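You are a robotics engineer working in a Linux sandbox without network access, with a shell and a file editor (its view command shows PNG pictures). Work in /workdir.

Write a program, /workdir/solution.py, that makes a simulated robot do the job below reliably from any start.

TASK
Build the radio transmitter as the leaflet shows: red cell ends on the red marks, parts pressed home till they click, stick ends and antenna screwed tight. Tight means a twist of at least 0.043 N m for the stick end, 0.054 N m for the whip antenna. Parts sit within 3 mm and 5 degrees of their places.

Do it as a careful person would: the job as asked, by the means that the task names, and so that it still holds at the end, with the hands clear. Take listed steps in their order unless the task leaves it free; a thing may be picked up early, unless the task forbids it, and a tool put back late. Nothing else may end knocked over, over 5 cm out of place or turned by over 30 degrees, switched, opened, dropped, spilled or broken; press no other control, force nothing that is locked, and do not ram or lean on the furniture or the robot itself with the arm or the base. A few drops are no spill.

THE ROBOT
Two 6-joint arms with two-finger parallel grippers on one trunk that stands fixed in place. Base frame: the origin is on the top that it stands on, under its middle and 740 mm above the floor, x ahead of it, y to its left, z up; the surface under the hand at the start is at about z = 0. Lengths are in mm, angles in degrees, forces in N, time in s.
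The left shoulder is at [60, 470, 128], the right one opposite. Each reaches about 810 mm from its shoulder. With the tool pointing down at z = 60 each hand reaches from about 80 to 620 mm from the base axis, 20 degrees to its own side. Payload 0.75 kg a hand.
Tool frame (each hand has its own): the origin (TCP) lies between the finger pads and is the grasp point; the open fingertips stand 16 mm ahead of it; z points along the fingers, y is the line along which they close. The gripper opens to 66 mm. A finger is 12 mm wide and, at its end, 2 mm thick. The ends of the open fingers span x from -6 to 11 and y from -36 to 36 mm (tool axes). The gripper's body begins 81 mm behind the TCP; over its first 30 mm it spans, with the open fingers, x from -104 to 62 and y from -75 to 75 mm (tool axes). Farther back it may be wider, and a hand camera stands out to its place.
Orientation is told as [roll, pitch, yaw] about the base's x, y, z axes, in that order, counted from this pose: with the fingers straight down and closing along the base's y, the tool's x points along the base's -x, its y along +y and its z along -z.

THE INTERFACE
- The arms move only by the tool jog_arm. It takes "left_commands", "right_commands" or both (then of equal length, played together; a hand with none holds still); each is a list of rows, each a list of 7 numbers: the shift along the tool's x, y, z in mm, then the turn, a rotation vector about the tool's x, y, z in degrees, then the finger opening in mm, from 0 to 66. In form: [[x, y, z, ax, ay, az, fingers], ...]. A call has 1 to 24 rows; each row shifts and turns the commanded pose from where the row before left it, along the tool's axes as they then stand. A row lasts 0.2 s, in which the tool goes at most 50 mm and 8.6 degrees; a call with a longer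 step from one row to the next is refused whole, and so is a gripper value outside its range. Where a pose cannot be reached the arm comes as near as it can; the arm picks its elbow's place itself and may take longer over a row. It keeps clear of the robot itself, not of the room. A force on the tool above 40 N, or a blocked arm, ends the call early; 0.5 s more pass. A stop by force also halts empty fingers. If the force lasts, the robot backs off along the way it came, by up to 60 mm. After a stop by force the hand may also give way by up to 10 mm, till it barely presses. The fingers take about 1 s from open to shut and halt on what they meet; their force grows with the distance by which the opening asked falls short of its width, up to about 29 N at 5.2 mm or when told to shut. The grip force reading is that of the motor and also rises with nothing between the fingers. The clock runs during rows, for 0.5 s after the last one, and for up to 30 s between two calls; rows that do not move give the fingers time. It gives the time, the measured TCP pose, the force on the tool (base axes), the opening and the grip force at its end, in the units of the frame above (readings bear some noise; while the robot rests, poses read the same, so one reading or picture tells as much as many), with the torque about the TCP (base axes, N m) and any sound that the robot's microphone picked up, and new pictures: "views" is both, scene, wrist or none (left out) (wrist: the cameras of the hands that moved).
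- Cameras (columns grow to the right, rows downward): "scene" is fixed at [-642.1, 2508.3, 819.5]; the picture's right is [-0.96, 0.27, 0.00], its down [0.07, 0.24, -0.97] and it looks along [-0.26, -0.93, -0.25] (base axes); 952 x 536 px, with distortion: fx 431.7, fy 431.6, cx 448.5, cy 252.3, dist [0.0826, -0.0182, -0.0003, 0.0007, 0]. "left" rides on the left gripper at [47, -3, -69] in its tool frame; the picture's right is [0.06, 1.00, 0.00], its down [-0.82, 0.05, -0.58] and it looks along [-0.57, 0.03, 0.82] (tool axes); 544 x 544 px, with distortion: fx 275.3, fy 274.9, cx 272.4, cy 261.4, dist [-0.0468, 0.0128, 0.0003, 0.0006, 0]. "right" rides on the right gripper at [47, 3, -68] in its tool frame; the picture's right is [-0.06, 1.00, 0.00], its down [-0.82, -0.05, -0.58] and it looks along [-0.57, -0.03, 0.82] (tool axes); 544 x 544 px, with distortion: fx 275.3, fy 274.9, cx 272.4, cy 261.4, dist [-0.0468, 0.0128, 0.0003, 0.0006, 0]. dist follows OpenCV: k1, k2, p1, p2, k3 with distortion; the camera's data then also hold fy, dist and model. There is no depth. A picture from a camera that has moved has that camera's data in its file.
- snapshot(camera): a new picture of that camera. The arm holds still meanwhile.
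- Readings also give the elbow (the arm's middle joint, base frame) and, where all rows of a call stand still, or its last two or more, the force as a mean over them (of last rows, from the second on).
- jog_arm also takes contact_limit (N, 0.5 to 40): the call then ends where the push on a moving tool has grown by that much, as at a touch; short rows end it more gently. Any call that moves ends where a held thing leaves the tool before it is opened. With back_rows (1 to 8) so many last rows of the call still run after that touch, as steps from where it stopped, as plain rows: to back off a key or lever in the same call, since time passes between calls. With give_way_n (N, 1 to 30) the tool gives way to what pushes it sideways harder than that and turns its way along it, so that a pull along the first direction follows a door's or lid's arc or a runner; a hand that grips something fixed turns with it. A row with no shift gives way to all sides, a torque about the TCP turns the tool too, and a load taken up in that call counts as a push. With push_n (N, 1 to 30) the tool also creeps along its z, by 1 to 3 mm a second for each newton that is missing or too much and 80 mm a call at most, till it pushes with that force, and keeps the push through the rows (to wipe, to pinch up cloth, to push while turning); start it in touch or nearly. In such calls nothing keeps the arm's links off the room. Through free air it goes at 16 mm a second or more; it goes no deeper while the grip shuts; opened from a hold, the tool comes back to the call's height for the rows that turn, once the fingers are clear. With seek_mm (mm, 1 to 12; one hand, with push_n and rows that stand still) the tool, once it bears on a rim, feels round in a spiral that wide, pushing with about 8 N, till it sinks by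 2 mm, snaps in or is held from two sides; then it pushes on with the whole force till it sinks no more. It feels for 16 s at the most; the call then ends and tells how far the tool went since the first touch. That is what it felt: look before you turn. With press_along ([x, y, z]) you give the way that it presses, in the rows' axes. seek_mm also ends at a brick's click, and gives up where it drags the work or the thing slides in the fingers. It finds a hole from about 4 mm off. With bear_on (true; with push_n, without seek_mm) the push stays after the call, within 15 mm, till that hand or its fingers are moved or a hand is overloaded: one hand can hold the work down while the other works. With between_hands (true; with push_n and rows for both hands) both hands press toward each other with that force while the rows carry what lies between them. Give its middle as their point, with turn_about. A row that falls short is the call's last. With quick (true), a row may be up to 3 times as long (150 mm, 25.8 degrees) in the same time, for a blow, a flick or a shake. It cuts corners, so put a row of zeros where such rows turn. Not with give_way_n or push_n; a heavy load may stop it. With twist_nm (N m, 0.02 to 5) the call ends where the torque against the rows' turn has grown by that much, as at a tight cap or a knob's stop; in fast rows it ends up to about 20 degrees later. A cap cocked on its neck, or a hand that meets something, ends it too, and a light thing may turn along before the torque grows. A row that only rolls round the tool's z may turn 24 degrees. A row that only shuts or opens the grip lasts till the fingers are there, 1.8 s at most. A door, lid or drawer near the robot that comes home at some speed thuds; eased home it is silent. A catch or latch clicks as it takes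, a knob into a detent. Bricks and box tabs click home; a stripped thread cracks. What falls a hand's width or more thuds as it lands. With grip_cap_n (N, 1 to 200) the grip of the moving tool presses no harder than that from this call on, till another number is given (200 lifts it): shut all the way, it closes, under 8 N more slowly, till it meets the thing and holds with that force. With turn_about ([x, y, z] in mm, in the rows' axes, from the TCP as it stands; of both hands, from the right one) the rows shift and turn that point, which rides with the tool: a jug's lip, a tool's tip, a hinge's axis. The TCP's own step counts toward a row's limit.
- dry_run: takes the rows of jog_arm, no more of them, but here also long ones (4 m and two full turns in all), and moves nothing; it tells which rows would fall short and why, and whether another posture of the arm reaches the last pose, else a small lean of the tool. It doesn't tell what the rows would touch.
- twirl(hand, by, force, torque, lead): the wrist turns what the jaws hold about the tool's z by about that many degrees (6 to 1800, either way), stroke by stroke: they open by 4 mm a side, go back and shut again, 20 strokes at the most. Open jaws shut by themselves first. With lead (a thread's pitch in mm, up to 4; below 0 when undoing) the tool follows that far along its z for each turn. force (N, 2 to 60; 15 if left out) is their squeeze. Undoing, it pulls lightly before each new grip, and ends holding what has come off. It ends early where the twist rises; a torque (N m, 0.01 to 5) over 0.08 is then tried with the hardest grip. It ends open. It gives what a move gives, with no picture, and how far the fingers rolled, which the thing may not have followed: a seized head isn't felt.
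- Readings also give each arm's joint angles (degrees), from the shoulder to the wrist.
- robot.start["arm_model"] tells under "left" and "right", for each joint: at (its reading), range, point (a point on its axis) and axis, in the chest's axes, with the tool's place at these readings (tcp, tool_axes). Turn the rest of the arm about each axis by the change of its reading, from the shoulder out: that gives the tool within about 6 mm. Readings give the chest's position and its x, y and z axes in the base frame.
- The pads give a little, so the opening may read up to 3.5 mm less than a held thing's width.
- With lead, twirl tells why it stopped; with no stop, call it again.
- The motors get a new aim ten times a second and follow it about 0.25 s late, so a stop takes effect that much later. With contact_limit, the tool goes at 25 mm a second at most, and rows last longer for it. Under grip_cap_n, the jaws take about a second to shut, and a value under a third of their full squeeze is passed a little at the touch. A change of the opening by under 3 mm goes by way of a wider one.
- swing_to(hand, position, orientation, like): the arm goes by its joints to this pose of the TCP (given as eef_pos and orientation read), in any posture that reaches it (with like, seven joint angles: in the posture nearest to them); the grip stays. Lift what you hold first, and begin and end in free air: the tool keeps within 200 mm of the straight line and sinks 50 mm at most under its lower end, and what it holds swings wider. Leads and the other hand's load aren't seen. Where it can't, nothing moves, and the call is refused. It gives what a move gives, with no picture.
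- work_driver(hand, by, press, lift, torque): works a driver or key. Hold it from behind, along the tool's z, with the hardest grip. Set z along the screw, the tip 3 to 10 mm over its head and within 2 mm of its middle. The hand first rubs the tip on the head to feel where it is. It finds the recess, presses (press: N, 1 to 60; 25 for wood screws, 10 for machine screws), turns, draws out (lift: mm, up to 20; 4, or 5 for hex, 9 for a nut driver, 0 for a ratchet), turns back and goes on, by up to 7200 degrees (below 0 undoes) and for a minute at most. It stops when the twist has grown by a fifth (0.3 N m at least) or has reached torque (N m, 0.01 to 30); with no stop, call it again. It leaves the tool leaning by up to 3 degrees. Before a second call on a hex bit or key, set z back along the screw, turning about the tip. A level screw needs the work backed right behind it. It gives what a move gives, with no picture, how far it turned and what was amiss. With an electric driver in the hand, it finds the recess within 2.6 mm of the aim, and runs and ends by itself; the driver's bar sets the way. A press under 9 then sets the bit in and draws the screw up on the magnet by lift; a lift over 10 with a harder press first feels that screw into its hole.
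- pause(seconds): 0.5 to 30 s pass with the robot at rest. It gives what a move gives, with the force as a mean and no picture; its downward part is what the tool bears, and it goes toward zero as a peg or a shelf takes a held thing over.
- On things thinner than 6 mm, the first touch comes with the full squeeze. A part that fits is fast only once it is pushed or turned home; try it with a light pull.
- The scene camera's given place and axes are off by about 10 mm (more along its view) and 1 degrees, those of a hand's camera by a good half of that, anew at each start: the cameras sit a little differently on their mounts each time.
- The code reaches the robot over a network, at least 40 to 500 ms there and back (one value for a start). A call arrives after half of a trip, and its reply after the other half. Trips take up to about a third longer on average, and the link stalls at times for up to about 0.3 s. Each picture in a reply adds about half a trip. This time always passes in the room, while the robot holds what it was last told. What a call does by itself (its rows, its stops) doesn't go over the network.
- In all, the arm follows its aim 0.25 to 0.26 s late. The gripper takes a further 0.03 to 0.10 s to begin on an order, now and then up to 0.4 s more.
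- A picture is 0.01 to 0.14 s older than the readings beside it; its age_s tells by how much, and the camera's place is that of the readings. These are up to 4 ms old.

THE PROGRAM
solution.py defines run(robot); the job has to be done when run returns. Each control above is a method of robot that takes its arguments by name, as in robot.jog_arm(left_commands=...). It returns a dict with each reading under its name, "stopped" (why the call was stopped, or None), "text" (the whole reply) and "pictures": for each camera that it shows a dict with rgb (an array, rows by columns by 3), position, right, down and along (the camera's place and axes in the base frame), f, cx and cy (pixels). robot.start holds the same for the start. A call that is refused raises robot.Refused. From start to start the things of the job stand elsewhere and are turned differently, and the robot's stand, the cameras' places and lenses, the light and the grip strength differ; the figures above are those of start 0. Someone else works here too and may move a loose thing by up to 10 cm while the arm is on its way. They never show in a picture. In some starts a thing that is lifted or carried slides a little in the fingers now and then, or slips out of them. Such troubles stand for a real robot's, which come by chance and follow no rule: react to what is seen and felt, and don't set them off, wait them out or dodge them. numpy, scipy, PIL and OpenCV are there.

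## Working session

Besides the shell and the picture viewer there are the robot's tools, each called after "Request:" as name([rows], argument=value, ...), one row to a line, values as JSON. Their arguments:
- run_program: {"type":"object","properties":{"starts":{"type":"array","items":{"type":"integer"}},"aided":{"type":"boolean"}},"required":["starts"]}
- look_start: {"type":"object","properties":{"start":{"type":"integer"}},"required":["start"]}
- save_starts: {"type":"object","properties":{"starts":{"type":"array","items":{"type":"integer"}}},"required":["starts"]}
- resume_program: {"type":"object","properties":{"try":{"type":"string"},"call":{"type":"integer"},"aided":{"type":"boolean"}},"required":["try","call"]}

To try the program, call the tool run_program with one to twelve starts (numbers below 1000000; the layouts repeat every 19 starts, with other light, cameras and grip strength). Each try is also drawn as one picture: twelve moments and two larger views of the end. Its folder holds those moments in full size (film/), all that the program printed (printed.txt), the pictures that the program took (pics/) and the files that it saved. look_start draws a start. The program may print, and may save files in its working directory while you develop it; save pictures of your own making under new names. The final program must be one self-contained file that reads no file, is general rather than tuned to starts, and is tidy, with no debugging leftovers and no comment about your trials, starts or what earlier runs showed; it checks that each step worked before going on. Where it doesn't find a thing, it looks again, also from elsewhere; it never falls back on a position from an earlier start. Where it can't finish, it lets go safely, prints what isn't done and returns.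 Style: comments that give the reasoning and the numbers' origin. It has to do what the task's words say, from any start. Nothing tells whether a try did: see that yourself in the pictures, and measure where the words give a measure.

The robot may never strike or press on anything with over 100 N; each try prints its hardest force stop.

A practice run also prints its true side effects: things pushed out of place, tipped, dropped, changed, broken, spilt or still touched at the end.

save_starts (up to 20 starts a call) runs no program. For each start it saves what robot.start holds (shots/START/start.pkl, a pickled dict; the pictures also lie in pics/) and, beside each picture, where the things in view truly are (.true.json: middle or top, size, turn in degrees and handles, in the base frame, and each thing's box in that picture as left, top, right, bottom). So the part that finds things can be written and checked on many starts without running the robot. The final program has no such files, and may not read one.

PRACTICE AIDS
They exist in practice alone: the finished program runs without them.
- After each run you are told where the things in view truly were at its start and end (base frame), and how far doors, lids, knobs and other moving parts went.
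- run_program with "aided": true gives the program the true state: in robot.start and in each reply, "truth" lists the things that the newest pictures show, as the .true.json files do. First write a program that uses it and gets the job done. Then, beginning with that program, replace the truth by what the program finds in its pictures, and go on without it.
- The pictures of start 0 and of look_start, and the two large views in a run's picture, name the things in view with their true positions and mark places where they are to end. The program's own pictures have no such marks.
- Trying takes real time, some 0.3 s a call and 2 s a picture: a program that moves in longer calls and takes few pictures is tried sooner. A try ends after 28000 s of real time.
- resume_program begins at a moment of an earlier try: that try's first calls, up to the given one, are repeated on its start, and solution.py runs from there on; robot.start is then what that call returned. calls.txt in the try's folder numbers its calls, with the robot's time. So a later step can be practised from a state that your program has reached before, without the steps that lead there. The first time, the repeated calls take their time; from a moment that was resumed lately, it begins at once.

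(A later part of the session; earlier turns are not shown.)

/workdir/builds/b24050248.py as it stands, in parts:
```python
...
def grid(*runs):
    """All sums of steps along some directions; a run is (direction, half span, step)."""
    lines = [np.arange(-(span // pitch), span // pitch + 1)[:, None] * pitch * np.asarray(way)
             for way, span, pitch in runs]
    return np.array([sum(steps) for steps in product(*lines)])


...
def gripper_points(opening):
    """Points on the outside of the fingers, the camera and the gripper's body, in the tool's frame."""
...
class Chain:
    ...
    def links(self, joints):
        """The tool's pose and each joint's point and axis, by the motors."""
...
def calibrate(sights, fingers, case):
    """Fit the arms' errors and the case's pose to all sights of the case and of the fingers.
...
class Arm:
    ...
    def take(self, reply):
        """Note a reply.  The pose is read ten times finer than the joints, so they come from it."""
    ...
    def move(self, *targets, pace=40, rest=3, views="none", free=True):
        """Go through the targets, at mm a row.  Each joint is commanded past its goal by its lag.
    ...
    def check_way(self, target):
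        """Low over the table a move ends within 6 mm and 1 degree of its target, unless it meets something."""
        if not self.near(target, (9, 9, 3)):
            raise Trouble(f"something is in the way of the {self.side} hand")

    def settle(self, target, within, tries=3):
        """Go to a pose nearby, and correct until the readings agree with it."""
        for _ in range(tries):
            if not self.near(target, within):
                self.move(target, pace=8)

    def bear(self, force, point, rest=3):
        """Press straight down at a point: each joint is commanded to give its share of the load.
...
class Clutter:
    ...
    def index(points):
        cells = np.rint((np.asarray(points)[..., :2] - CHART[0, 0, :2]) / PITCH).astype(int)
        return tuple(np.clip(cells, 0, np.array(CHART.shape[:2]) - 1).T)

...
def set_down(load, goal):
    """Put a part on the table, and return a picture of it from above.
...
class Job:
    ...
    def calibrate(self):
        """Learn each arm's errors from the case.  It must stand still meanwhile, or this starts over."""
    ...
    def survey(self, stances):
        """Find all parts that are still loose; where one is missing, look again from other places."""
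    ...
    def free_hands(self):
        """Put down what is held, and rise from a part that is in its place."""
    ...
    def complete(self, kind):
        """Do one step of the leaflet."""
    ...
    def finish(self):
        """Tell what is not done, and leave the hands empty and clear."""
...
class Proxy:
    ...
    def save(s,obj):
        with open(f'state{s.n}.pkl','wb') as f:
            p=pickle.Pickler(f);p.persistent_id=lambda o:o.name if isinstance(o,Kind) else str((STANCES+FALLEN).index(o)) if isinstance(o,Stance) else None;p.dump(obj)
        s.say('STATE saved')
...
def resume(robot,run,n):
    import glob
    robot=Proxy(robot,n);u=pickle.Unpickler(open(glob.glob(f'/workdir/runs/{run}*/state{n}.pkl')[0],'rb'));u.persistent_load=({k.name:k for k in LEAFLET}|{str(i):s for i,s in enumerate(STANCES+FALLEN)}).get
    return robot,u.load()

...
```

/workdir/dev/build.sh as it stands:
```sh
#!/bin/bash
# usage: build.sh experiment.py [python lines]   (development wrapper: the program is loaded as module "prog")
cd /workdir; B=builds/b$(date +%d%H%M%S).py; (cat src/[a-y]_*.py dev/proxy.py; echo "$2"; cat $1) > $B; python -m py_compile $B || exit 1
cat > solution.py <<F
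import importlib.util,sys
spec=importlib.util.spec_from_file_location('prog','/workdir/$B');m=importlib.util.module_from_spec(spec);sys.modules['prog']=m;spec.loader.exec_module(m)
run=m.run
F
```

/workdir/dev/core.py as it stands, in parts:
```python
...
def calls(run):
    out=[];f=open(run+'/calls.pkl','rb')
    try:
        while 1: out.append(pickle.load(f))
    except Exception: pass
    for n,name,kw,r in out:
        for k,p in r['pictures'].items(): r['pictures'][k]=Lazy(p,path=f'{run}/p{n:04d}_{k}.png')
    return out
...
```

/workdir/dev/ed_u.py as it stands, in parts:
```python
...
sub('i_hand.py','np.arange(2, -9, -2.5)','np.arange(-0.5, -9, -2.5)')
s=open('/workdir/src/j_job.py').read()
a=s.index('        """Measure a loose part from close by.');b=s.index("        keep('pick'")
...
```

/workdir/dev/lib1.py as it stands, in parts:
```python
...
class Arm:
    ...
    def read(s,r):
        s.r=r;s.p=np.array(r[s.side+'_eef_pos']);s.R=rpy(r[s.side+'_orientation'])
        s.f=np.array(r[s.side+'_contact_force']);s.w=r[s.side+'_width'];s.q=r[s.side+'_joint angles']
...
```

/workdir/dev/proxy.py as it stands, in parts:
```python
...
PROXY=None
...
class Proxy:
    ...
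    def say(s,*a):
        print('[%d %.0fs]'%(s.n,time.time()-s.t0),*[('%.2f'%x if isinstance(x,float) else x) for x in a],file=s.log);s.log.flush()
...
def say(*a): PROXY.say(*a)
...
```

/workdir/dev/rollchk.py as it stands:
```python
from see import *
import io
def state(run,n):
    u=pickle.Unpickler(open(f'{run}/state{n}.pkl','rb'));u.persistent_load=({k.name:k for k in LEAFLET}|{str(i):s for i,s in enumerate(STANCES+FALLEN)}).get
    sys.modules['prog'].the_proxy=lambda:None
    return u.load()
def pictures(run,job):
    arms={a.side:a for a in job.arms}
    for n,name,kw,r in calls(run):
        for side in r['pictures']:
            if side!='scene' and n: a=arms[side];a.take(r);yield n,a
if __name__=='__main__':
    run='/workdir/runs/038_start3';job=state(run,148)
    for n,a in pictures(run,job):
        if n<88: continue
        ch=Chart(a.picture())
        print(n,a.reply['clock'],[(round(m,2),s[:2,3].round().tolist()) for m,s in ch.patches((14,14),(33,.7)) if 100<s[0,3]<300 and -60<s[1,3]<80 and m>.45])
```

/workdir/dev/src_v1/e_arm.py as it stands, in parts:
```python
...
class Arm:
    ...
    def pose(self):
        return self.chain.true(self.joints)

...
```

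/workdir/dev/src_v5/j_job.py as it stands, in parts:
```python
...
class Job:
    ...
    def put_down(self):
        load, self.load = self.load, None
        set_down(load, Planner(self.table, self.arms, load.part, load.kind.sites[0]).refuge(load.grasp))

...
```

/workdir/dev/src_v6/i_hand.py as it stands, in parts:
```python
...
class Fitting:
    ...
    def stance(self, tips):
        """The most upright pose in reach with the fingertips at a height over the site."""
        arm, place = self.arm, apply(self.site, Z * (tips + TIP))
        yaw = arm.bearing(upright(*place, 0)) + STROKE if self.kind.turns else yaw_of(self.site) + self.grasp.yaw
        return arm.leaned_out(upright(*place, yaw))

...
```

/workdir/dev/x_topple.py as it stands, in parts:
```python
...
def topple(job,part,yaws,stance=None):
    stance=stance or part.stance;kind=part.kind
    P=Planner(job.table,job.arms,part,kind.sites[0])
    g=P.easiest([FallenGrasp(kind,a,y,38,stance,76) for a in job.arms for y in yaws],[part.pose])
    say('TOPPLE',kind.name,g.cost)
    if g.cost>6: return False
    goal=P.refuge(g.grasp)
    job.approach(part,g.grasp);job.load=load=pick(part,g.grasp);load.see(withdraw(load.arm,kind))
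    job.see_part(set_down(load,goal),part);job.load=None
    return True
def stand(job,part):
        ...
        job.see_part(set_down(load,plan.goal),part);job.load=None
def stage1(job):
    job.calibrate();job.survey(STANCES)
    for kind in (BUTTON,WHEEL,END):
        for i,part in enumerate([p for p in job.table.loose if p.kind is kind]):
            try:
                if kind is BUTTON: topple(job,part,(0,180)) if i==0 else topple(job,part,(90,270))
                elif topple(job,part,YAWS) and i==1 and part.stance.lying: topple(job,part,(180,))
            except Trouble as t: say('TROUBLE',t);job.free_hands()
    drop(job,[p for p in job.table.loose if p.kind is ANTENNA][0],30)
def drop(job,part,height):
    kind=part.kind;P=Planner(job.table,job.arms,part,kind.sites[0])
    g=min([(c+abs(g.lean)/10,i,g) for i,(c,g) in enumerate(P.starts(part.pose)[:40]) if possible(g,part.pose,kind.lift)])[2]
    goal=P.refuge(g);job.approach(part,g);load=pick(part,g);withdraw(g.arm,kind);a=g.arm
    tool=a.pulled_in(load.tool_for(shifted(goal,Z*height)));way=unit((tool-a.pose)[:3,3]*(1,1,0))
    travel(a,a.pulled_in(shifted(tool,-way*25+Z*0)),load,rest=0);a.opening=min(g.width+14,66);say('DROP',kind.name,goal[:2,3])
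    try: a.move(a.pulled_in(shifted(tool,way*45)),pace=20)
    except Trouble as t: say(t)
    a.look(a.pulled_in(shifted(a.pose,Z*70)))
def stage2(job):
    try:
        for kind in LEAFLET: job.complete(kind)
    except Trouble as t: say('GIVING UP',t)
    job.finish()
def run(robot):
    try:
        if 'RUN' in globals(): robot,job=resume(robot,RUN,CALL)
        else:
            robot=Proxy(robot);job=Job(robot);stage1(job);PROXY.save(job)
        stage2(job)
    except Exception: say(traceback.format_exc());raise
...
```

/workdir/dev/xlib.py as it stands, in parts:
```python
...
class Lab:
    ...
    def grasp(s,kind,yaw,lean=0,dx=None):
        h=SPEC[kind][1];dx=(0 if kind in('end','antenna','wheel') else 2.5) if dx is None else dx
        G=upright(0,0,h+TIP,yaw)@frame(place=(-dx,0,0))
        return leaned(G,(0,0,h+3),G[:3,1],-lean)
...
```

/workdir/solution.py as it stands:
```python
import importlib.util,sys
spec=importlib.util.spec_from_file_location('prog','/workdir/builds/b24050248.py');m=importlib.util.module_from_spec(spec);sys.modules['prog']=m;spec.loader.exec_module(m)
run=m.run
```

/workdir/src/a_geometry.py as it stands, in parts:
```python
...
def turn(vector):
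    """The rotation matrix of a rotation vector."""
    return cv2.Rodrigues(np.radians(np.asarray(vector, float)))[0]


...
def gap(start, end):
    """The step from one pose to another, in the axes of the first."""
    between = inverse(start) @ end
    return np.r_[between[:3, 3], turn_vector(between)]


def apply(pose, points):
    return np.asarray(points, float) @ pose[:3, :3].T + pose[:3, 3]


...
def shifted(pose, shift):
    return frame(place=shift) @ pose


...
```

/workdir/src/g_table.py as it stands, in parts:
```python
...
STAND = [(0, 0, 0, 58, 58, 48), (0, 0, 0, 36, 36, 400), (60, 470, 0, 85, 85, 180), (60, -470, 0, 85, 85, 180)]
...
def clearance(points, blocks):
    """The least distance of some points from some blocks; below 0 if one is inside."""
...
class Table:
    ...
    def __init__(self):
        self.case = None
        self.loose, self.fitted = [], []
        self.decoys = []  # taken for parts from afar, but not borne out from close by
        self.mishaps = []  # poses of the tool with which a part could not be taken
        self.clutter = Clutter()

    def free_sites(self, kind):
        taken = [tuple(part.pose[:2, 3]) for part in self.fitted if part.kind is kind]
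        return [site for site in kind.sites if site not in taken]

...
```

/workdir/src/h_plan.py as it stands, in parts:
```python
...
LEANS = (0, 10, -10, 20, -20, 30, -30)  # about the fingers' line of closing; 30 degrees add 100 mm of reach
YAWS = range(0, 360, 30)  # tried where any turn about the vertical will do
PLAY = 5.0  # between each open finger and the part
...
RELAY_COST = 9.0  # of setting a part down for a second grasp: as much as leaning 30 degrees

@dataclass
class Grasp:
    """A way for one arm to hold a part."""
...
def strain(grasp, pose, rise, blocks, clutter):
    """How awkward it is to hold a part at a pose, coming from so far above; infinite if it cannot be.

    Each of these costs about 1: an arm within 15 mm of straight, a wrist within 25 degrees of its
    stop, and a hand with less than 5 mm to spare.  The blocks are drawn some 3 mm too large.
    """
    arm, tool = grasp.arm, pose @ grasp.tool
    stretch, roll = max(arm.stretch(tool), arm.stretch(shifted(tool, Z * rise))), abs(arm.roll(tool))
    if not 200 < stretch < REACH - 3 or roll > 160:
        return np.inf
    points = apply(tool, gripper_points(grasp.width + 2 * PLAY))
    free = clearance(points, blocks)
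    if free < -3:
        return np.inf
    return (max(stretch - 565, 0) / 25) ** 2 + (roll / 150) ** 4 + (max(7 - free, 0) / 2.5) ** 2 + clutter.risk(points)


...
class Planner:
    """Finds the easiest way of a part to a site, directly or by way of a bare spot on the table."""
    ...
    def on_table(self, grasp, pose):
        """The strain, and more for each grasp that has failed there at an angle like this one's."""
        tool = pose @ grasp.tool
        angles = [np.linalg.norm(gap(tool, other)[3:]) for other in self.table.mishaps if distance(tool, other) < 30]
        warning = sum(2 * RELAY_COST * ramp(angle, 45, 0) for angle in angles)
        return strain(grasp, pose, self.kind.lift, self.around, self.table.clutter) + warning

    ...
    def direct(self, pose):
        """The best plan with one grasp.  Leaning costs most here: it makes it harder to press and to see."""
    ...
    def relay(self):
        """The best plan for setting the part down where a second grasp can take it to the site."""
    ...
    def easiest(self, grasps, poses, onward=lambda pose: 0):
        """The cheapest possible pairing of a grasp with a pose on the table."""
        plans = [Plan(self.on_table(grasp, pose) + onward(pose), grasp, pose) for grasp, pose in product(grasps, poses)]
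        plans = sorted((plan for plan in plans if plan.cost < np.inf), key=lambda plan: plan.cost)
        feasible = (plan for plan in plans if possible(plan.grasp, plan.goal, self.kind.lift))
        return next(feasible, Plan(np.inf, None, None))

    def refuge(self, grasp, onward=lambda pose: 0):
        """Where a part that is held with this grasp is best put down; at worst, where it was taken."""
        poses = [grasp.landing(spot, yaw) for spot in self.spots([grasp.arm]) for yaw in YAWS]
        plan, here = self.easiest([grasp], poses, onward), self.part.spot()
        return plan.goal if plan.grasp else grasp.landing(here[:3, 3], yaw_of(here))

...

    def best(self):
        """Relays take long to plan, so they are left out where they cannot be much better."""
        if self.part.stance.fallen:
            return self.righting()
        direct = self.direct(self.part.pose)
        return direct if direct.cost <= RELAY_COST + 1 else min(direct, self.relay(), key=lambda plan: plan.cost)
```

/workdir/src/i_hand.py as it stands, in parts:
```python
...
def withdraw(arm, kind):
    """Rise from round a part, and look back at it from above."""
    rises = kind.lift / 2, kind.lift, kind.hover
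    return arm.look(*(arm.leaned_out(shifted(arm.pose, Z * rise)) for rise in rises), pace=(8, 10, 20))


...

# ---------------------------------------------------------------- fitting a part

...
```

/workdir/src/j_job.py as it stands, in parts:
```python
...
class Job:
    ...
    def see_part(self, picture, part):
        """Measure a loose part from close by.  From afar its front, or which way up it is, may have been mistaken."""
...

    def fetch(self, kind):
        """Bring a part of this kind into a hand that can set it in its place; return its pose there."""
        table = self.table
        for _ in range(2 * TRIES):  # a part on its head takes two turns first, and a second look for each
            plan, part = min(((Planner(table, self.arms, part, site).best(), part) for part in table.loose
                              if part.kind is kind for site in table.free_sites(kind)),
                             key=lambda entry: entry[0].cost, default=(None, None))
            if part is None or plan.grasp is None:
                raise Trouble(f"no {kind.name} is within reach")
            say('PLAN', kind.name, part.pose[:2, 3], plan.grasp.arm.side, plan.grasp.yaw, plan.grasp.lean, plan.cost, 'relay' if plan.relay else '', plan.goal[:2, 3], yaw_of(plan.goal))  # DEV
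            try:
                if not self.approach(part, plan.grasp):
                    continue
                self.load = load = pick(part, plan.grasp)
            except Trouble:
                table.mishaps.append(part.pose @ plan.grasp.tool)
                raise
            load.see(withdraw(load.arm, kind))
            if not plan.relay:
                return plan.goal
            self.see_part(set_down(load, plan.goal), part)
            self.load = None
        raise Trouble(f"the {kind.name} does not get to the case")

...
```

View /workdir/tmp/m.png

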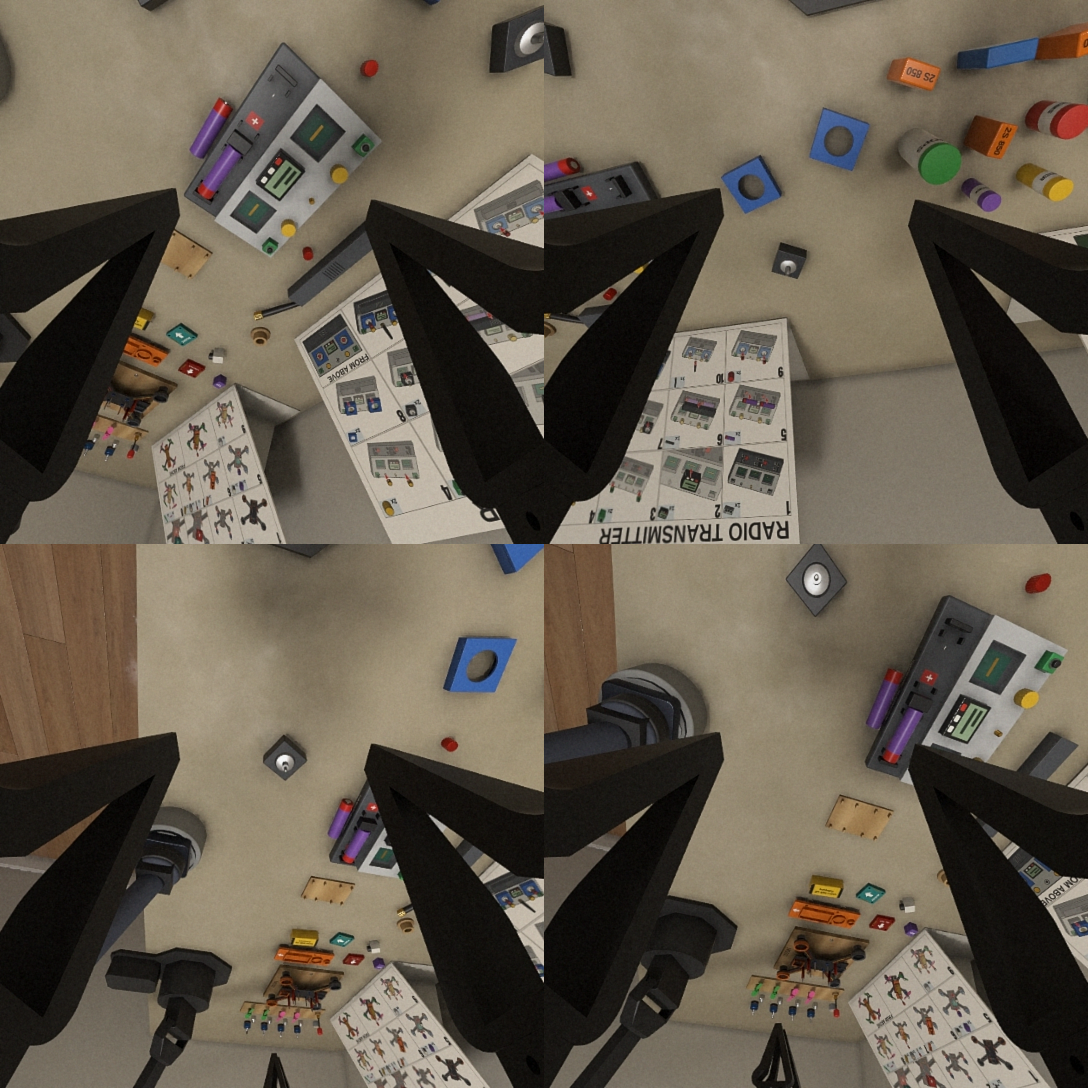

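```bash
cd /workdir; cp -r src dev/src_v8b; python - <<'P'
import re
def sub(f,a,b):
    s=open(f).read();assert s.count(a)==1,(f,a,s.count(a));open(f,'w').write(s.replace(a,b))
sub('src/h_plan.py','''@dataclass
class Plan:''','''class Straddle(Grasp):
    """The fingertips astride a cell's crest, where they need no room beside it."""
    width = 9 - 2 * PLAY  # with their play they are 9 mm apart, and meet it 1.2 mm under its top

    @property
    def tool(self):
        return shifted(super().tool, Z * (self.kind.size[2] - 1.2 - self.kind.grip))


@dataclass
class Plan:''')
sub('src/h_plan.py','''    def best(self):''','''    def dragging(self):
        """A last resort for a cell that has rolled against something: draw it 25 mm toward the open.

        The fingers' slanted backs may brush what has stopped it, so their room is judged 8 mm higher.
        """
        def room(pose):
            return min(self.table.room(point, self.part) for point in apply(pose, grid((X, 25, 25))))

        here = self.part.pose
        holds = [Straddle(self.kind, *choice) for choice in product(self.arms, (0, 180), LEANS)]
        plan = self.easiest(holds, [shifted(here, Z * 8)])
        goal = max((shifted(here, turn(Z * yaw) @ X * 25) for yaw in YAWS), key=room)
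        return Plan(3 * RELAY_COST + plan.cost, plan.grasp, goal, relay=True)

    def best(self):''')
sub('src/h_plan.py','''        direct = self.direct(self.part.pose)
        return direct if direct.cost <= RELAY_COST + 1 else min(direct, self.relay(), key=lambda plan: plan.cost)''','''        plans = [self.direct(self.part.pose)]
        if plans[0].cost > RELAY_COST + 1:
            plans += [self.relay(), self.dragging()] if self.kind is CELL else [self.relay()]
        return min(plans, key=lambda plan: plan.cost)''')
sub('src/i_hand.py','''# ---------------------------------------------------------------- fitting a part''','''def drag(part, straddle, goal):
    """Draw a cell along the table, and return a picture of it from above.

    With its command 4 mm too deep the hand bears on it with some 8 N.
    """
    def over(pose, height):
        return shifted(pose @ straddle.tool, Z * height)

    arm = straddle.arm
    arm.move(over(part.pose, 6), pace=8)
    arm.check_way(over(part.pose, 6))
    arm.settle(over(part.pose, 6), (1, 2, 2))
    arm.move(over(part.pose, -4), over(goal, -4), pace=2.5, free=False)
    say('   dragged', gap(over(goal, 0), arm.pose), 'F', np.array(arm.reply[arm.side + '_contact_force']))  # DEV
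    arm.bear(0, apply(arm.pose, Z * TIP))
    part.pose = goal
    return withdraw(arm, part.kind)


# ---------------------------------------------------------------- fitting a part''')
sub('src/j_job.py','''                    continue
                self.load = load''','''                    continue
                if isinstance(plan.grasp, Straddle):
                    self.see_part(drag(part, plan.grasp, plan.goal), part)
                    continue
                self.load = load''')
P
grep -n "def grid" -A8 src/a_geometry.py; cat dev/see.py | head -30
cat > dev/dragchk.py <<'P'
from rollchk import *
import time
job=state('/workdir/runs/039_start12',200)
for part in job.table.loose:
    if part.kind in (CELL,ANTENNA):
        t=time.time();p=Planner(job.table,job.arms,part,job.table.free_sites(part.kind)[0]).best()
        print(part.kind.name,part.pose[:3,3],part.stance.fallen,p.cost,type(p.grasp),p.grasp and (p.grasp.arm.side,p.grasp.yaw,p.grasp.lean),p.goal is not None and p.goal[:3,3],time.time()-t)
P
cd dev; python dragchk.py
```

```text
from core import *
import types;_m=types.ModuleType('prog');_m.__dict__.update(globals());sys.modules['prog']=_m
KINDS={k.name:k for k in LEAFLET}
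def fits(run):
    out=[];f=open(run+'/fits.pkl','rb')
    try:
        while 1: out.append(pickle.load(f))
    except Exception: return out
def show(run,ns,crop=(0,400,0,544),scale=1.1,cols=3,dots=True):
    C={c[0]:c for c in calls(run)};F=fits(run);ims=[]
    for n in ns:
        side=[k for k in C[n][3]['pictures'] if k!='scene'][0];pic=Picture(C[n][3]['pictures'][side]);items=[]
        for m,tag,sd,what,T,mount,w in [f[:7] for f in F if f[0]==n and f[1] in('case','held','pick','left')]:
            if mount is not None: mask_fingers(pic,inverse(mount),w)
            if tag=='case':
                sh=Shape(2.).add(CASE,np.eye(4))
                for k,P in what: sh.add(KINDS[k].shape,P)
                for _,h in items: sh.add(_,inverse(T)@h,edges=False)
            else: sh=KINDS[what].shape
            items.append((sh,T))
        im=draw(pic,items if dots else [],3,mask=False);im=im[crop[0]*3:crop[1]*3,crop[2]*3:crop[3]*3];im=cv2.resize(im,None,fx=scale/3,fy=scale/3,interpolation=cv2.INTER_AREA);cv2.putText(im,str(n),(5,22),0,.8,(0,0,255),2);ims.append(im)
    mont(ims,cols,'/workdir/tmp/a.png')
if __name__=='__main__':
    import argparse;p=argparse.ArgumentParser();p.add_argument('n',nargs='+',type=int);p.add_argument('-r',default=last());p.add_argument('-c',default='0,400,0,544');p.add_argument('-s',type=float,default=.8);p.add_argument('-k',type=int,default=3);p.add_argument('-p',action='store_true');a=p.parse_args()
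    show(a.r if '/' in a.r else glob.glob('/workdir/runs/'+a.r+'*')[0],a.n,tuple(map(int,a.c.split(','))),a.s,a.k,not a.p)
cell [245.35  92.19  -0.  ] False 36.49198331574219 <class 'core.Straddle'> ('left', 180, 0) [220.35  92.19  -0.  ] 0.024213790893554688
antenna [ 455.27 -109.26    6.48] True 18.000226500980823 <class 'core.FallenGrasp'> ('right', 180, 10) [ 456.25 -141.81    6.5 ] 0.12105941772460938
```

```bash
cd /workdir; python - <<'P'
s=open('dev/x_topple.py').read()
s=s.replace("stance,76)","stance,0.5,76)")
s=s[:s.index("def stage1")]+'''
def stage1(job):
    job.calibrate();job.survey(STANCES)
    for kind in (BUTTON,WHEEL,END):
        for i,part in enumerate([p for p in job.table.loose if p.kind is kind]):
            try:
                if kind is BUTTON: topple(job,part,(0,180)) if i==0 else topple(job,part,(90,270))
                elif i==0 and topple(job,part,YAWS) and part.stance.lying: topple(job,part,(180,))
            except Trouble as t: say('TROUBLE',t);job.free_hands()
def stage2(job):
    job.survey(STANCES+FALLEN)
    for part in job.table.loose:
        if part.stance.fallen:
            PROXY.save(job)
            try: stand(job,part)
            except Trouble as t: say('TROUBLE',t);job.free_hands()
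def run(robot):
    try:
        if robot.start['clock']>5:
            robot,job=resume(robot,RUN,CALL)
            try:
                for kind in CELL,ANTENNA: job.complete(kind)
            except Trouble as t: say('GIVING UP',t)
            job.finish()
        else:
            robot=Proxy(robot);job=Job(robot);stage1(job);PROXY.save(job);stage2(job)
    except Exception: say(traceback.format_exc());raise
    say('END')
'''
open('dev/x_top2.py','w').write(s)
P
bash dev/build.sh dev/x_top2.py "RUN,CALL='039_start12',200"; sed -n 198,203p runs/039_start12/calls.txt | cut -c1-150
```

```text
198 498.5 s jog_arm
199 500.1 s jog_arm
200 501.6 s jog_arm
201 504.9 s jog_arm
202 507.8 s jog_arm
203 511.7 s jog_arm
```

Request:
resume_program(try="039_start12", call=200)

```text
start 12: the program crashed; ended at 641 s after 60 calls; force stops 0; side effects: tx aerial is still touched; picture: runs/040_start12/film.png
truly, at the start (base frame, mm): transmitter case middle [323.0, 109.0, 20.0], turned -91.0 degrees; stick gimbal middle [423.0, 347.0, 23.0], turned -31.0 degrees; gimbal bezel middle [306.0, 329.0, 8.0], turned -165.0 degrees; stick end middle [330.0, 241.0, 8.0], turned 87.0 degrees; button module middle [332.0, -134.0, 14.0], turned -92.0 degrees; trim wheel middle [456.0, 275.0, 8.0], turned -164.0 degrees; gimbal bezel middle [275.0, 440.0, 8.0], turned 152.0 degrees; stick end middle [433.0, 44.0, 8.0], turned 111.0 degrees; trim wheel middle [563.0, -177.0, 8.0], turned -70.0 degrees; round cell middle [393.0, -33.0, 9.0], turned 179.0 degrees; battery cover middle [474.0, 51.0, 11.0], turned -91.0 degrees; whip antenna middle [490.0, -140.0, 48.0], turned -90.0 degrees; drone battery middle [290.0, -230.0, 11.0], turned -84.0 degrees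; flight controller middle [380.0, -230.0, 4.0], turned -102.0 degrees; nose camera middle [457.0, -232.0, 11.0], turned -60.0 degrees; top deck middle [316.0, -310.0, 16.0], turned -90.0 degrees
truly, at the end (base frame, mm): transmitter case middle [320.0, 109.0, 20.0], turned -89.0 degrees; stick gimbal middle [423.0, 347.0, 23.0], turned -31.0 degrees; screen module middle [326.0, 109.0, 31.0], turned -89.0 degrees; button module middle [372.0, 188.0, 33.0], turned -90.0 degrees; trim wheel middle [374.0, 68.0, 38.0], turned 166.0 degrees; round cell middle [272.0, 149.0, 29.0], turned -89.0 degrees; stick end middle [433.0, 44.0, 8.0], turned 111.0 degrees; button module middle [374.0, 32.0, 33.0], turned 91.0 degrees; trim wheel middle [373.0, 152.0, 38.0], turned 21.0 degrees; round cell middle [272.0, 69.0, 29.0], turned -90.0 degrees; battery cover middle [474.0, 51.0, 11.0], turned -91.0 degrees; whip antenna middle [210.0, -15.0, 57.0], turned -24.0 degrees; top deck middle [316.0, -310.0, 16.0], turned -90.0 degrees; quadcopter frame middle [365.0, -480.0, 36.0], turned -90.0 degrees; drone battery middle [290.0, -230.0, 11.0], turned -84.0 degrees; flight controller middle [380.0, -230.0, 4.0], turned -102.0 degrees
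Trouble: the left arm fell short: out of reach.
Trouble: the left arm fell short: out of reach.
Trouble: the left arm fell short: out of reach.
Trouble: the left arm fell short: out of reach.
Trouble: a move of the left arm was refused: it found no way there; nothing moved.
Trouble: a move of the left arm was refused: it found no way there; nothing moved.
Not done: cover not fitted, gimbal not fitted, gimbal not fitted, bezel not fitted, bezel not fitted, stick end not fitted, stick end not fitted, antenna not fitted.
Traceback (most recent call last):
  File "/workdir/builds/b24053748.py", line 2352, in run
    job.finish()
    ~~~~~~~~~~^^
  File "/workdir/builds/b24053748.py", line 2259, in finish
    self.free_hands()
    ~~~~~~~~~~~~~~~^^
  File "/workdir/builds/b24053748.py", line 2223, in free_hands
    set_down(load, Planner(self.table, self.arms, load.part, load.kind.sites[0]).refuge(load.grasp))
    ~~~~~~~~^^^^^^^^^^^^^^^^^^^^^^^^^^^^^^^^^^^^^^^^^^^^^^^^^^^^^^^^^^^^^^^^^^^^^^^^^^^^^^^^^^^^^^^^
  File "/workdir/builds/b24053748.py", line 1806, in set_down
    travel(arm, arm.pulled_in(load.tool_for(shifted(goal, Z * 20))), load, views="wrist")
    ~~~~~~^^^^^^^^^^^^^^^^^^^^^^^^^^^^^^^^^^^^^^^^^^^^^^^^^^^^^^^^^^^^^^^^^^^^^^^^^^^^^^^
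  File "/workdir/builds/b24053748.py", line 1675, in travel
    arm.move(aloft(arm.pose), aloft(target), target, pace=(30, 45, 25), **options)
    ~~~~~~~~^^^^^^^^^^^^^^^^^^^^^^^^^^^^^^^^^^^^^^^^^^^^^^^^^^^^^^^^^^^^^^^^^^^^^^
  File "/workdir/builds/b24053748.py", line 991, in move
    self.regain_aim()
    ~~~~~~~~~~~~~~~^^
  File "/workdir/builds/b24053748.py", line 945, in regain_aim
    self.call(self.robot.swing_to, hand=self.side, position=told[:3, 3].tolist(),
    ~~~~~~~~~^^^^^^^^^^^^^^^^^^^^^^^^^^^^^^^^^^^^^^^^^^^^^^^^^^^^^^^^^^^^^^^^^^^^
  File "/workdir/builds/b24053748.py", line 930, in call
    raise Trouble(f"a move of the {self.side} arm was refused: {refusal}") from None
prog.Trouble: a move of the left arm was refused: it found no way there; nothing moved
```

```bash
cd /workdir; cut -c1-330 runs/040_start12/log.txt | head -120
```

```text
[200 0s] STATE saved
[200 0s] PLAN cell [245.35  92.19] left 180 0 36.49 relay [220.35  92.19] 91.58
[202 7s]    stances *0:0.98/80.0
[202 7s]    part 0.98 81.32 [ 3.02  2.55  0.25  0.   -0.   -0.34]
[204 12s]    dragged [-0.25  2.84  0.66 -0.23 -0.4   0.12] F [ 3.  -4.   3.6]
[206 17s]    stances *0:0.95/65.9
[206 17s]    part 0.95 69.46 [ 0.05 -4.1  -0.07  0.    0.01 -0.01]
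[206 17s] PLAN cell [224.44  92.35] left 180 0 3.10  [-40. -42.] 0.00
[207 19s]    stances *0:0.92/84.9
[207 19s]    part 0.92 92.66 [ 0.25  0.14 -0.06 -0.   -0.01 -0.09]
[210 25s]    down [0.55 0.22 0.18]
[212 29s]    held 0.87 94.44 change [ 0.33 -0.03  0.48  0.   -0.3  -0.06] vs ideal [-0.23 -0.03  1.48  0.   -0.3  -0.06] w 16.10 
[214 39s]    held 0.79 86.16 change [ 0.25  0.09 -0.82 -0.01 -0.67  0.27] vs ideal [ 0.02  0.06  0.66 -0.   -0.97  0.21] w 16.10 
[214 39s]    case 0.84 256.96 [ 1.86 -2.25  0.05  0.14  0.05  0.36]
[214 39s]   seen offset [-2.52  2.9  53.51  0.27 -0.34 -0.23]
[215 42s]    held 0.58 63.45 change [ 0.24  0.12 -0.81 -0.01 -0.66  0.21] vs ideal [ 0.01  0.09  0.67 -0.01 -0.96  0.14] w 16.10 
[215 42s]    case 0.76 198.82 [-0.1  -0.2  -0.17  0.18  0.02  0.07]
[215 42s]   seen offset [ 0.4   0.14 37.66  0.   -0.04 -0.43]
[216 44s]    sink to 31.00 [-0.24 -0.62 30.32 -0.12  0.24  0.06] aim [0.09 0.25] F [ 0.7 -1.1  1. ]
[217 46s]    sink to 25.32 [-0.02 -0.01 27.76 -0.02 -0.06  0.05] aim [0.1  0.25] F [-1.5  0.4  6.1]
[218 48s]    sink to 22.76 [-0.07 -0.1  25.48  0.07 -0.16  0.04] aim [0.13 0.29] F [-0.4  0.8  7.1]
[219 50s]    * jog_arm None ['heard: snap']
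[219 50s]    sink to 20.48 [ 0.22 -0.05 22.96 -0.03 -0.06 -0.06] aim [0.04 0.31] F [-1.5  0.4  7.2]
[220 52s]    sink to 19.30 [ 0.26  0.07 21.98  0.07 -0.16 -0.07] aim [-0.06  0.29] F [-2.1  1.7 11.9]
[221 54s]    held 0.58 63.54 change [ 0.21  0.07 -0.76 -0.01 -0.62 -0.03] vs ideal [-0.02  0.04  0.72 -0.   -0.92 -0.09] w 16.10 
[221 54s]    case 0.70 137.03 [-0.33  0.04 -0.17  0.15  0.04 -0.04]
[221 54s]   seen offset [ 0.52 -0.01 21.84  0.1  -0.18 -0.03]
[221 54s]   ENTERED cell 0 21.96
[224 59s] STATE saved
[224 59s] PLAN antenna [ 455.27 -109.26] right 180 10 18.00 relay [ 456.25 -141.81] 120.00
[226 65s]    stances *90:0.81/49.4 0:0.25/-34.5
[226 65s]    part 0.81 64.23 [ 0.03  2.19  1.38  0.81  0.01 -0.  ]
[229 68s]    down [0.38 0.34 0.04]
[231 73s]    held 0.68 61.74 change [-3.39 -0.07 -1.15 -0.12  2.16 -0.01] vs ideal [-3.68 -0.07 -0.18 -0.12  2.16 -0.01] w 10.60 
[232 77s]    held 0.73 67.31 change [-1.23  0.19 -0.83  0.14  0.52  0.01] vs ideal [-4.95  0.13 -0.96  0.02  2.68 -0.  ] w 10.60 
[234 80s]    touch down -0.50 1.89 [0.27 0.77] F [ 1.2 -0.4  6.4]
[235 82s]    touch down -3.00 1.69 [0.27 0.87] F [-3.  -3.3  9.6]
[236 83s]    let go at [0.29 0.95 1.86] 89.92
[238 87s]    stances *90:0.84/54.2 0:0.28/-31.7
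[238 87s]    part 0.84 67.34 [0.09 1.95 2.05 0.89 0.01 0.  ]
[238 87s] PLAN antenna [ 453.81 -140.14] left 0 38.00 9.00 relay [210. -15.] 0.00
[240 93s]    stances *90:0.78/47.2 0:0.12/-79.1
[240 93s]    part 0.78 65.06 [-0.12  3.08 -5.05 -0.18 -0.02 -0.  ]
[243 98s]    down [0.33 0.87 0.04]
[245 103s]    held 0.67 38.08 change [-1.12  0.57  0.5   0.53  0.38 -0.15] vs ideal [ 0.29  0.57  1.08  0.53  0.38 -0.15] w 9.90 
[247 112s]    held 0.76 48.80 change [-0.58 -0.19  3.78 -0.56  0.58  0.24] vs ideal [-0.27  0.34  4.86 -0.03  0.96  0.09] w 9.90 SLID
[248 113s]    * jog_arm None ["left hand out of reach, approached as far as the arm can: row 3 (row 3: the arm would meet the robot's body; short by 6.0 mm and 0.0 degrees)"]
[248 113s] TROUBLE the left arm fell short: out of reach [('place', 'goal = self.fetch(kind)'), ('fetch', 'self.see_part(set_down(load, plan.goal), part)'), ('set_down', 'arm.move(load.tool_for(shifted(goal, Z * 6)), pace=6)'), ('move', 'self.follow(aims[1:], rest, views)'), ('follow', 'raise Trouble(f"the {self.side} arm fell s
[250 117s]    held 0.79 50.37 change [ 0.21 -0.25  0.53 -0.2  -0.54  0.05] vs ideal [-0.05  0.09  5.38 -0.23  0.42  0.14] w 9.90 
[251 118s]    * jog_arm None ["left hand out of reach, approached as far as the arm can: row 2 (row 2: the arm would meet the robot's body; short by 5.0 mm and 0.0 degrees)"]
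[251 118s] TROUBLE the left arm fell short: out of reach [('free_hands', 'set_down(load, Planner(self.table, self.arms, load.part, loa'), ('set_down', 'arm.move(load.tool_for(shifted(goal, Z * 6)), pace=6)'), ('move', 'self.follow(aims[1:], rest, views)'), ('follow', 'raise Trouble(f"the {self.side} arm fell short: {reply[\'stop
[253 123s]    held 0.80 50.71 change [ 0.23 -0.24  0.54 -0.16 -0.57  0.04] vs ideal [-0.03  0.11  5.39 -0.19  0.39  0.13] w 9.90 
[254 124s]    * jog_arm None ["left hand out of reach, approached as far as the arm can: row 2 (row 2: the arm would meet the robot's body; short by 5.0 mm and 0.0 degrees)"]
[254 124s] TROUBLE the left arm fell short: out of reach [('free_hands', 'set_down(load, Planner(self.table, self.arms, load.part, loa'), ('set_down', 'arm.move(load.tool_for(shifted(goal, Z * 6)), pace=6)'), ('move', 'self.follow(aims[1:], rest, views)'), ('follow', 'raise Trouble(f"the {self.side} arm fell short: {reply[\'stop
[256 128s]    held 0.79 49.95 change [ 0.24 -0.24  0.59 -0.14 -0.62  0.03] vs ideal [-0.02  0.11  5.45 -0.16  0.34  0.12] w 9.90 
[257 130s]    * jog_arm None ["left hand out of reach, approached as far as the arm can: row 2 (row 2: the arm would meet the robot's body; short by 5.0 mm and 0.0 degrees)"]
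[257 130s] TROUBLE the left arm fell short: out of reach [('free_hands', 'set_down(load, Planner(self.table, self.arms, load.part, loa'), ('set_down', 'arm.move(load.tool_for(shifted(goal, Z * 6)), pace=6)'), ('move', 'self.follow(aims[1:], rest, views)'), ('follow', 'raise Trouble(f"the {self.side} arm fell short: {reply[\'stop
[257 130s] TROUBLE a move of the left arm was refused: it found no way there; nothing moved [('free_hands', 'set_down(load, Planner(self.table, self.arms, load.part, loa'), ('set_down', 'travel(arm, arm.pulled_in(load.tool_for(shifted(goal, Z * 20'), ('travel', 'arm.move(aloft(arm.pose), aloft(target), target, pace=(30, 4'), ('m
[257 131s] TROUBLE a move of the left arm was refused: it found no way there; nothing moved [('free_hands', 'set_down(load, Planner(self.table, self.arms, load.part, loa'), ('set_down', 'travel(arm, arm.pulled_in(load.tool_for(shifted(goal, Z * 20'), ('travel', 'arm.move(aloft(arm.pose), aloft(target), target, pace=(30, 4'), ('m
[257 131s] GIVING UP the step with the antenna keeps failing
[257 131s] Traceback (most recent call last):
  File "/workdir/builds/b24053748.py", line 2352, in run
    job.finish()
    ~~~~~~~~~~^^
  File "/workdir/builds/b24053748.py", line 2259, in finish
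    self.free_hands()
    ~~~~~~~~~~~~~~~^^
  File "/workdir/builds/b24053748.py", line 2223, in free_hands
    set_down(load, Planner(self.table, self.arms, load.part, load.kind.sites[0]).refuge(load.grasp))
    ~~~~~~~~^^^^^^^^^^^^^^^^^^^^^^^^^^^^^^^^^^^^^^^^^^^^^^^^^^^^^^^^^^^^^^^^^^^^^^^^^^^^^^^^^^^^^^^^
  File "/workdir/builds/b24053748.py", line 1806, in set_down
    travel(arm, arm.pulled_in(load.tool_for(shifted(goal, Z * 20))), load, views="wrist")
    ~~~~~~^^^^^^^^^^^^^^^^^^^^^^^^^^^^^^^^^^^^^^^^^^^^^^^^^^^^^^^^^^^^^^^^^^^^^^^^^^^^^^^
  File "/workdir/builds/b24053748.py", line 1675, in travel
    arm.move(aloft(arm.pose), aloft(target), target, pace=(30, 45, 25), **options)
    ~~~~~~~~^^^^^^^^^^^^^^^^^^^^^^^^^^^^^^^^^^^^^^^^^^^^^^^^^^^^^^^^^^^^^^^^^^^^^^
  File "/workdir/builds/b24053748.py", line 991, in move
    self.regain_aim()
    ~~~~~~~~~~~~~~~^^
  File "/workdir/builds/b24053748.py", line 945, in regain_aim
    self.call(self.robot.swing_to, hand=self.side, position=told[:3, 3].tolist(),
    ~~~~~~~~~^^^^^^^^^^^^^^^^^^^^^^^^^^^^^^^^^^^^^^^^^^^^^^^^^^^^^^^^^^^^^^^^^^^^
              orientation=angles.tolist(), like=np.insert(self.aim, 2, 0).tolist())
              ^^^^^^^^^^^^^^^^^^^^^^^^^^^^^^^^^^^^^^^^^^^^^^^^^^^^^^^^^^^^^^^^^^^^^
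  File "/workdir/builds/b24053748.py", line 930, in call
    raise Trouble(f"a move of the {self.side} arm was refused: {refusal}") from None
prog.Trouble: a move of the left arm was refused: it found no way there; nothing moved
```

```bash
cd /workdir; grep -l "robot's body" runs/*/log.txt runs/*/printed.txt 2>/dev/null; cat > dev/bodychk.py <<'P'
from rollchk import *
job=state('/workdir/runs/040_start12',224)
a=job.arms[0];print('wrist in tool',a.wrist_in_tool, a.chain.points)
for n,name,kw,r in calls('/workdir/runs/040_start12'):
    if 246<=n<=249:
        a.take(r);_,p,ax=a.chain.links(a.joints)
        print(n,a.pose[:3,3],a.pose[:3,2],a.pose[:3,0],'joints',a.joints,'elbow',r['left_elbow']);print(p.round())
        pts=apply(a.pose,gripper_points(20));print('clear',clearance(pts,np.array(STAND)))
P
cd dev; python bodychk.py
```

```text
runs/040_start12/log.txt
wrist in tool [  -0.06   -0.02 -199.71] [[ 59.9 470.2  80.1]
 [ 59.9 470.2 128.1]
 [111.7 409.2 423.3]
 [240.5 257.4 442.5]
 [304.9 181.5 452. ]
 [304.1 182.4 347.3]]
246 [196.58 -16.02 156.86] [ 0.78 -0.   -0.62] [0.62 0.01 0.78] joints [ 91.52  29.18  76.69 -51.49  83.88 -75.39] elbow [55.0, 271.9, 361.0]
[[ 60. 470.  80.]
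 [ 60. 470. 128.]
 [ 55. 272. 361.]
 [ 50.  80. 306.]
 [ 47. -16. 279.]
 [129. -12. 214.]]
clear 32.49982244974396
247 [196.75 -15.24  79.28] [ 0.79 -0.01 -0.62] [0.62 0.01 0.79] joints [ 91.58  34.73  83.13 -53.83  76.73 -65.43] elbow [54.0, 250.0, 341.0]
[[ 60. 470.  80.]
 [ 60. 470. 128.]
 [ 54. 250. 341.]
 [ 49.  74. 247.]
 [ 47. -15. 200.]
 [129. -10. 136.]]
clear 10.93838583360403
248 [196.87 -15.08  71.48] [ 0.79 -0.01 -0.62] [0.62 0.01 0.79] joints [ 91.58  35.47  83.5  -54.12  76.15 -64.61] elbow [54.0, 247.1, 338.1]
[[ 60. 470.  80.]
 [ 60. 470. 128.]
 [ 54. 248. 338.]
 [ 49.  73. 241.]
 [ 47. -15. 192.]
 [129. -10. 128.]]
clear 11.141917050999254
249 [196.58 -15.08  70.77] [ 0.79 -0.   -0.62] [0.62 0.01 0.79] joints [ 91.61  35.62  83.4  -54.07  76.27 -64.64] elbow [54.0, 247.1, 338.1]
[[ 60. 470.  80.]
 [ 60. 470. 128.]
 [ 54. 247. 337.]
 [ 49.  72. 240.]
 [ 46. -15. 192.]
 [129. -10. 128.]]
clear 10.789235561718556
```

View /workdir/runs/040_start12/film.png

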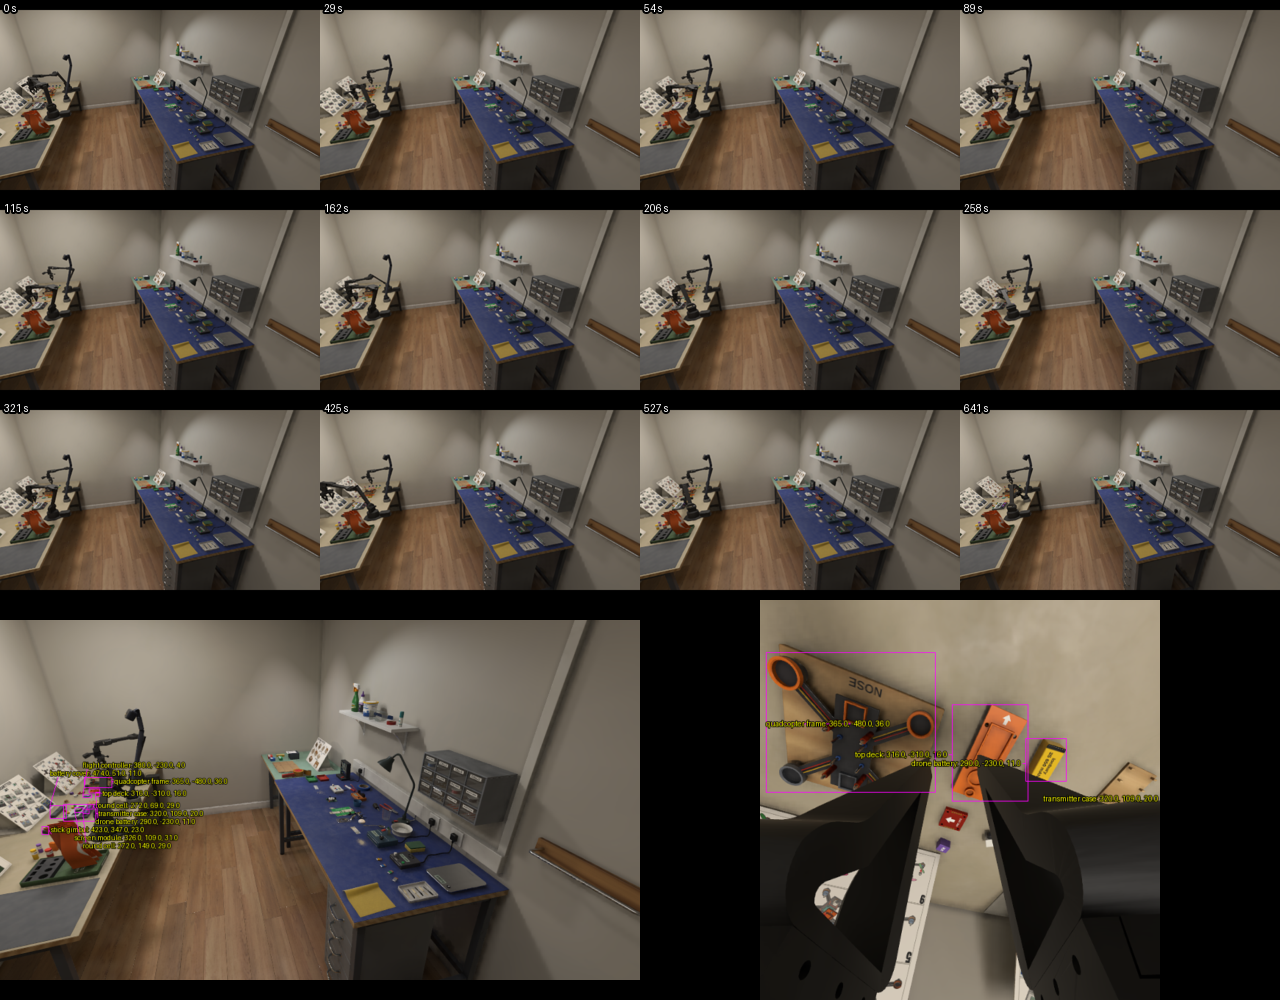

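```bash
cd /workdir; python - <<'P'
def sub(f,a,b):
    s=open(f).read();assert s.count(a)==1,(f,a,s.count(a));open(f,'w').write(s.replace(a,b))
sub('src/h_plan.py','''    if free < -3:
        return np.inf''','''    if free < -3 or clearance(apply(tool, arm.wrist_in_tool)[None], STAND) < 45:  # the wrist's radius
        return np.inf''')
sub('src/h_plan.py','''"""The strain, and more for each grasp that has failed there at an angle like this one's."""''','''"""The strain, and more for each mishap there at an angle like this one's."""''')
sub('src/g_table.py','''with which a part could not be taken''','''at which a part could not be taken or set down''')
sub('src/j_job.py','''            self.see_part(set_down(load, plan.goal), part)
            self.load = None
''','''            self.put_down(plan.goal)
''')
sub('src/j_job.py','''    def fetch(self, kind):''','''    def put_down(self, goal):
        """Set the load on the table, and see how it has come to rest."""
        load = self.load
        try:
            picture = set_down(load, goal)
        except Trouble:
            self.table.mishaps.append(goal @ load.grasp.tool)
            raise
        self.load = None
        self.see_part(picture, load.part)

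    def fetch(self, kind):''')
sub('src/j_job.py','''            set_down(load, Planner(self.table, self.arms, load.part, load.kind.sites[0]).refuge(load.grasp))''','''            self.put_down(Planner(self.table, self.arms, load.part, load.kind.sites[0]).refuge(load.grasp))''')
P
bash dev/build.sh dev/x_top2.py "RUN,CALL='039_start12',200"
```

```text
(no output)
```

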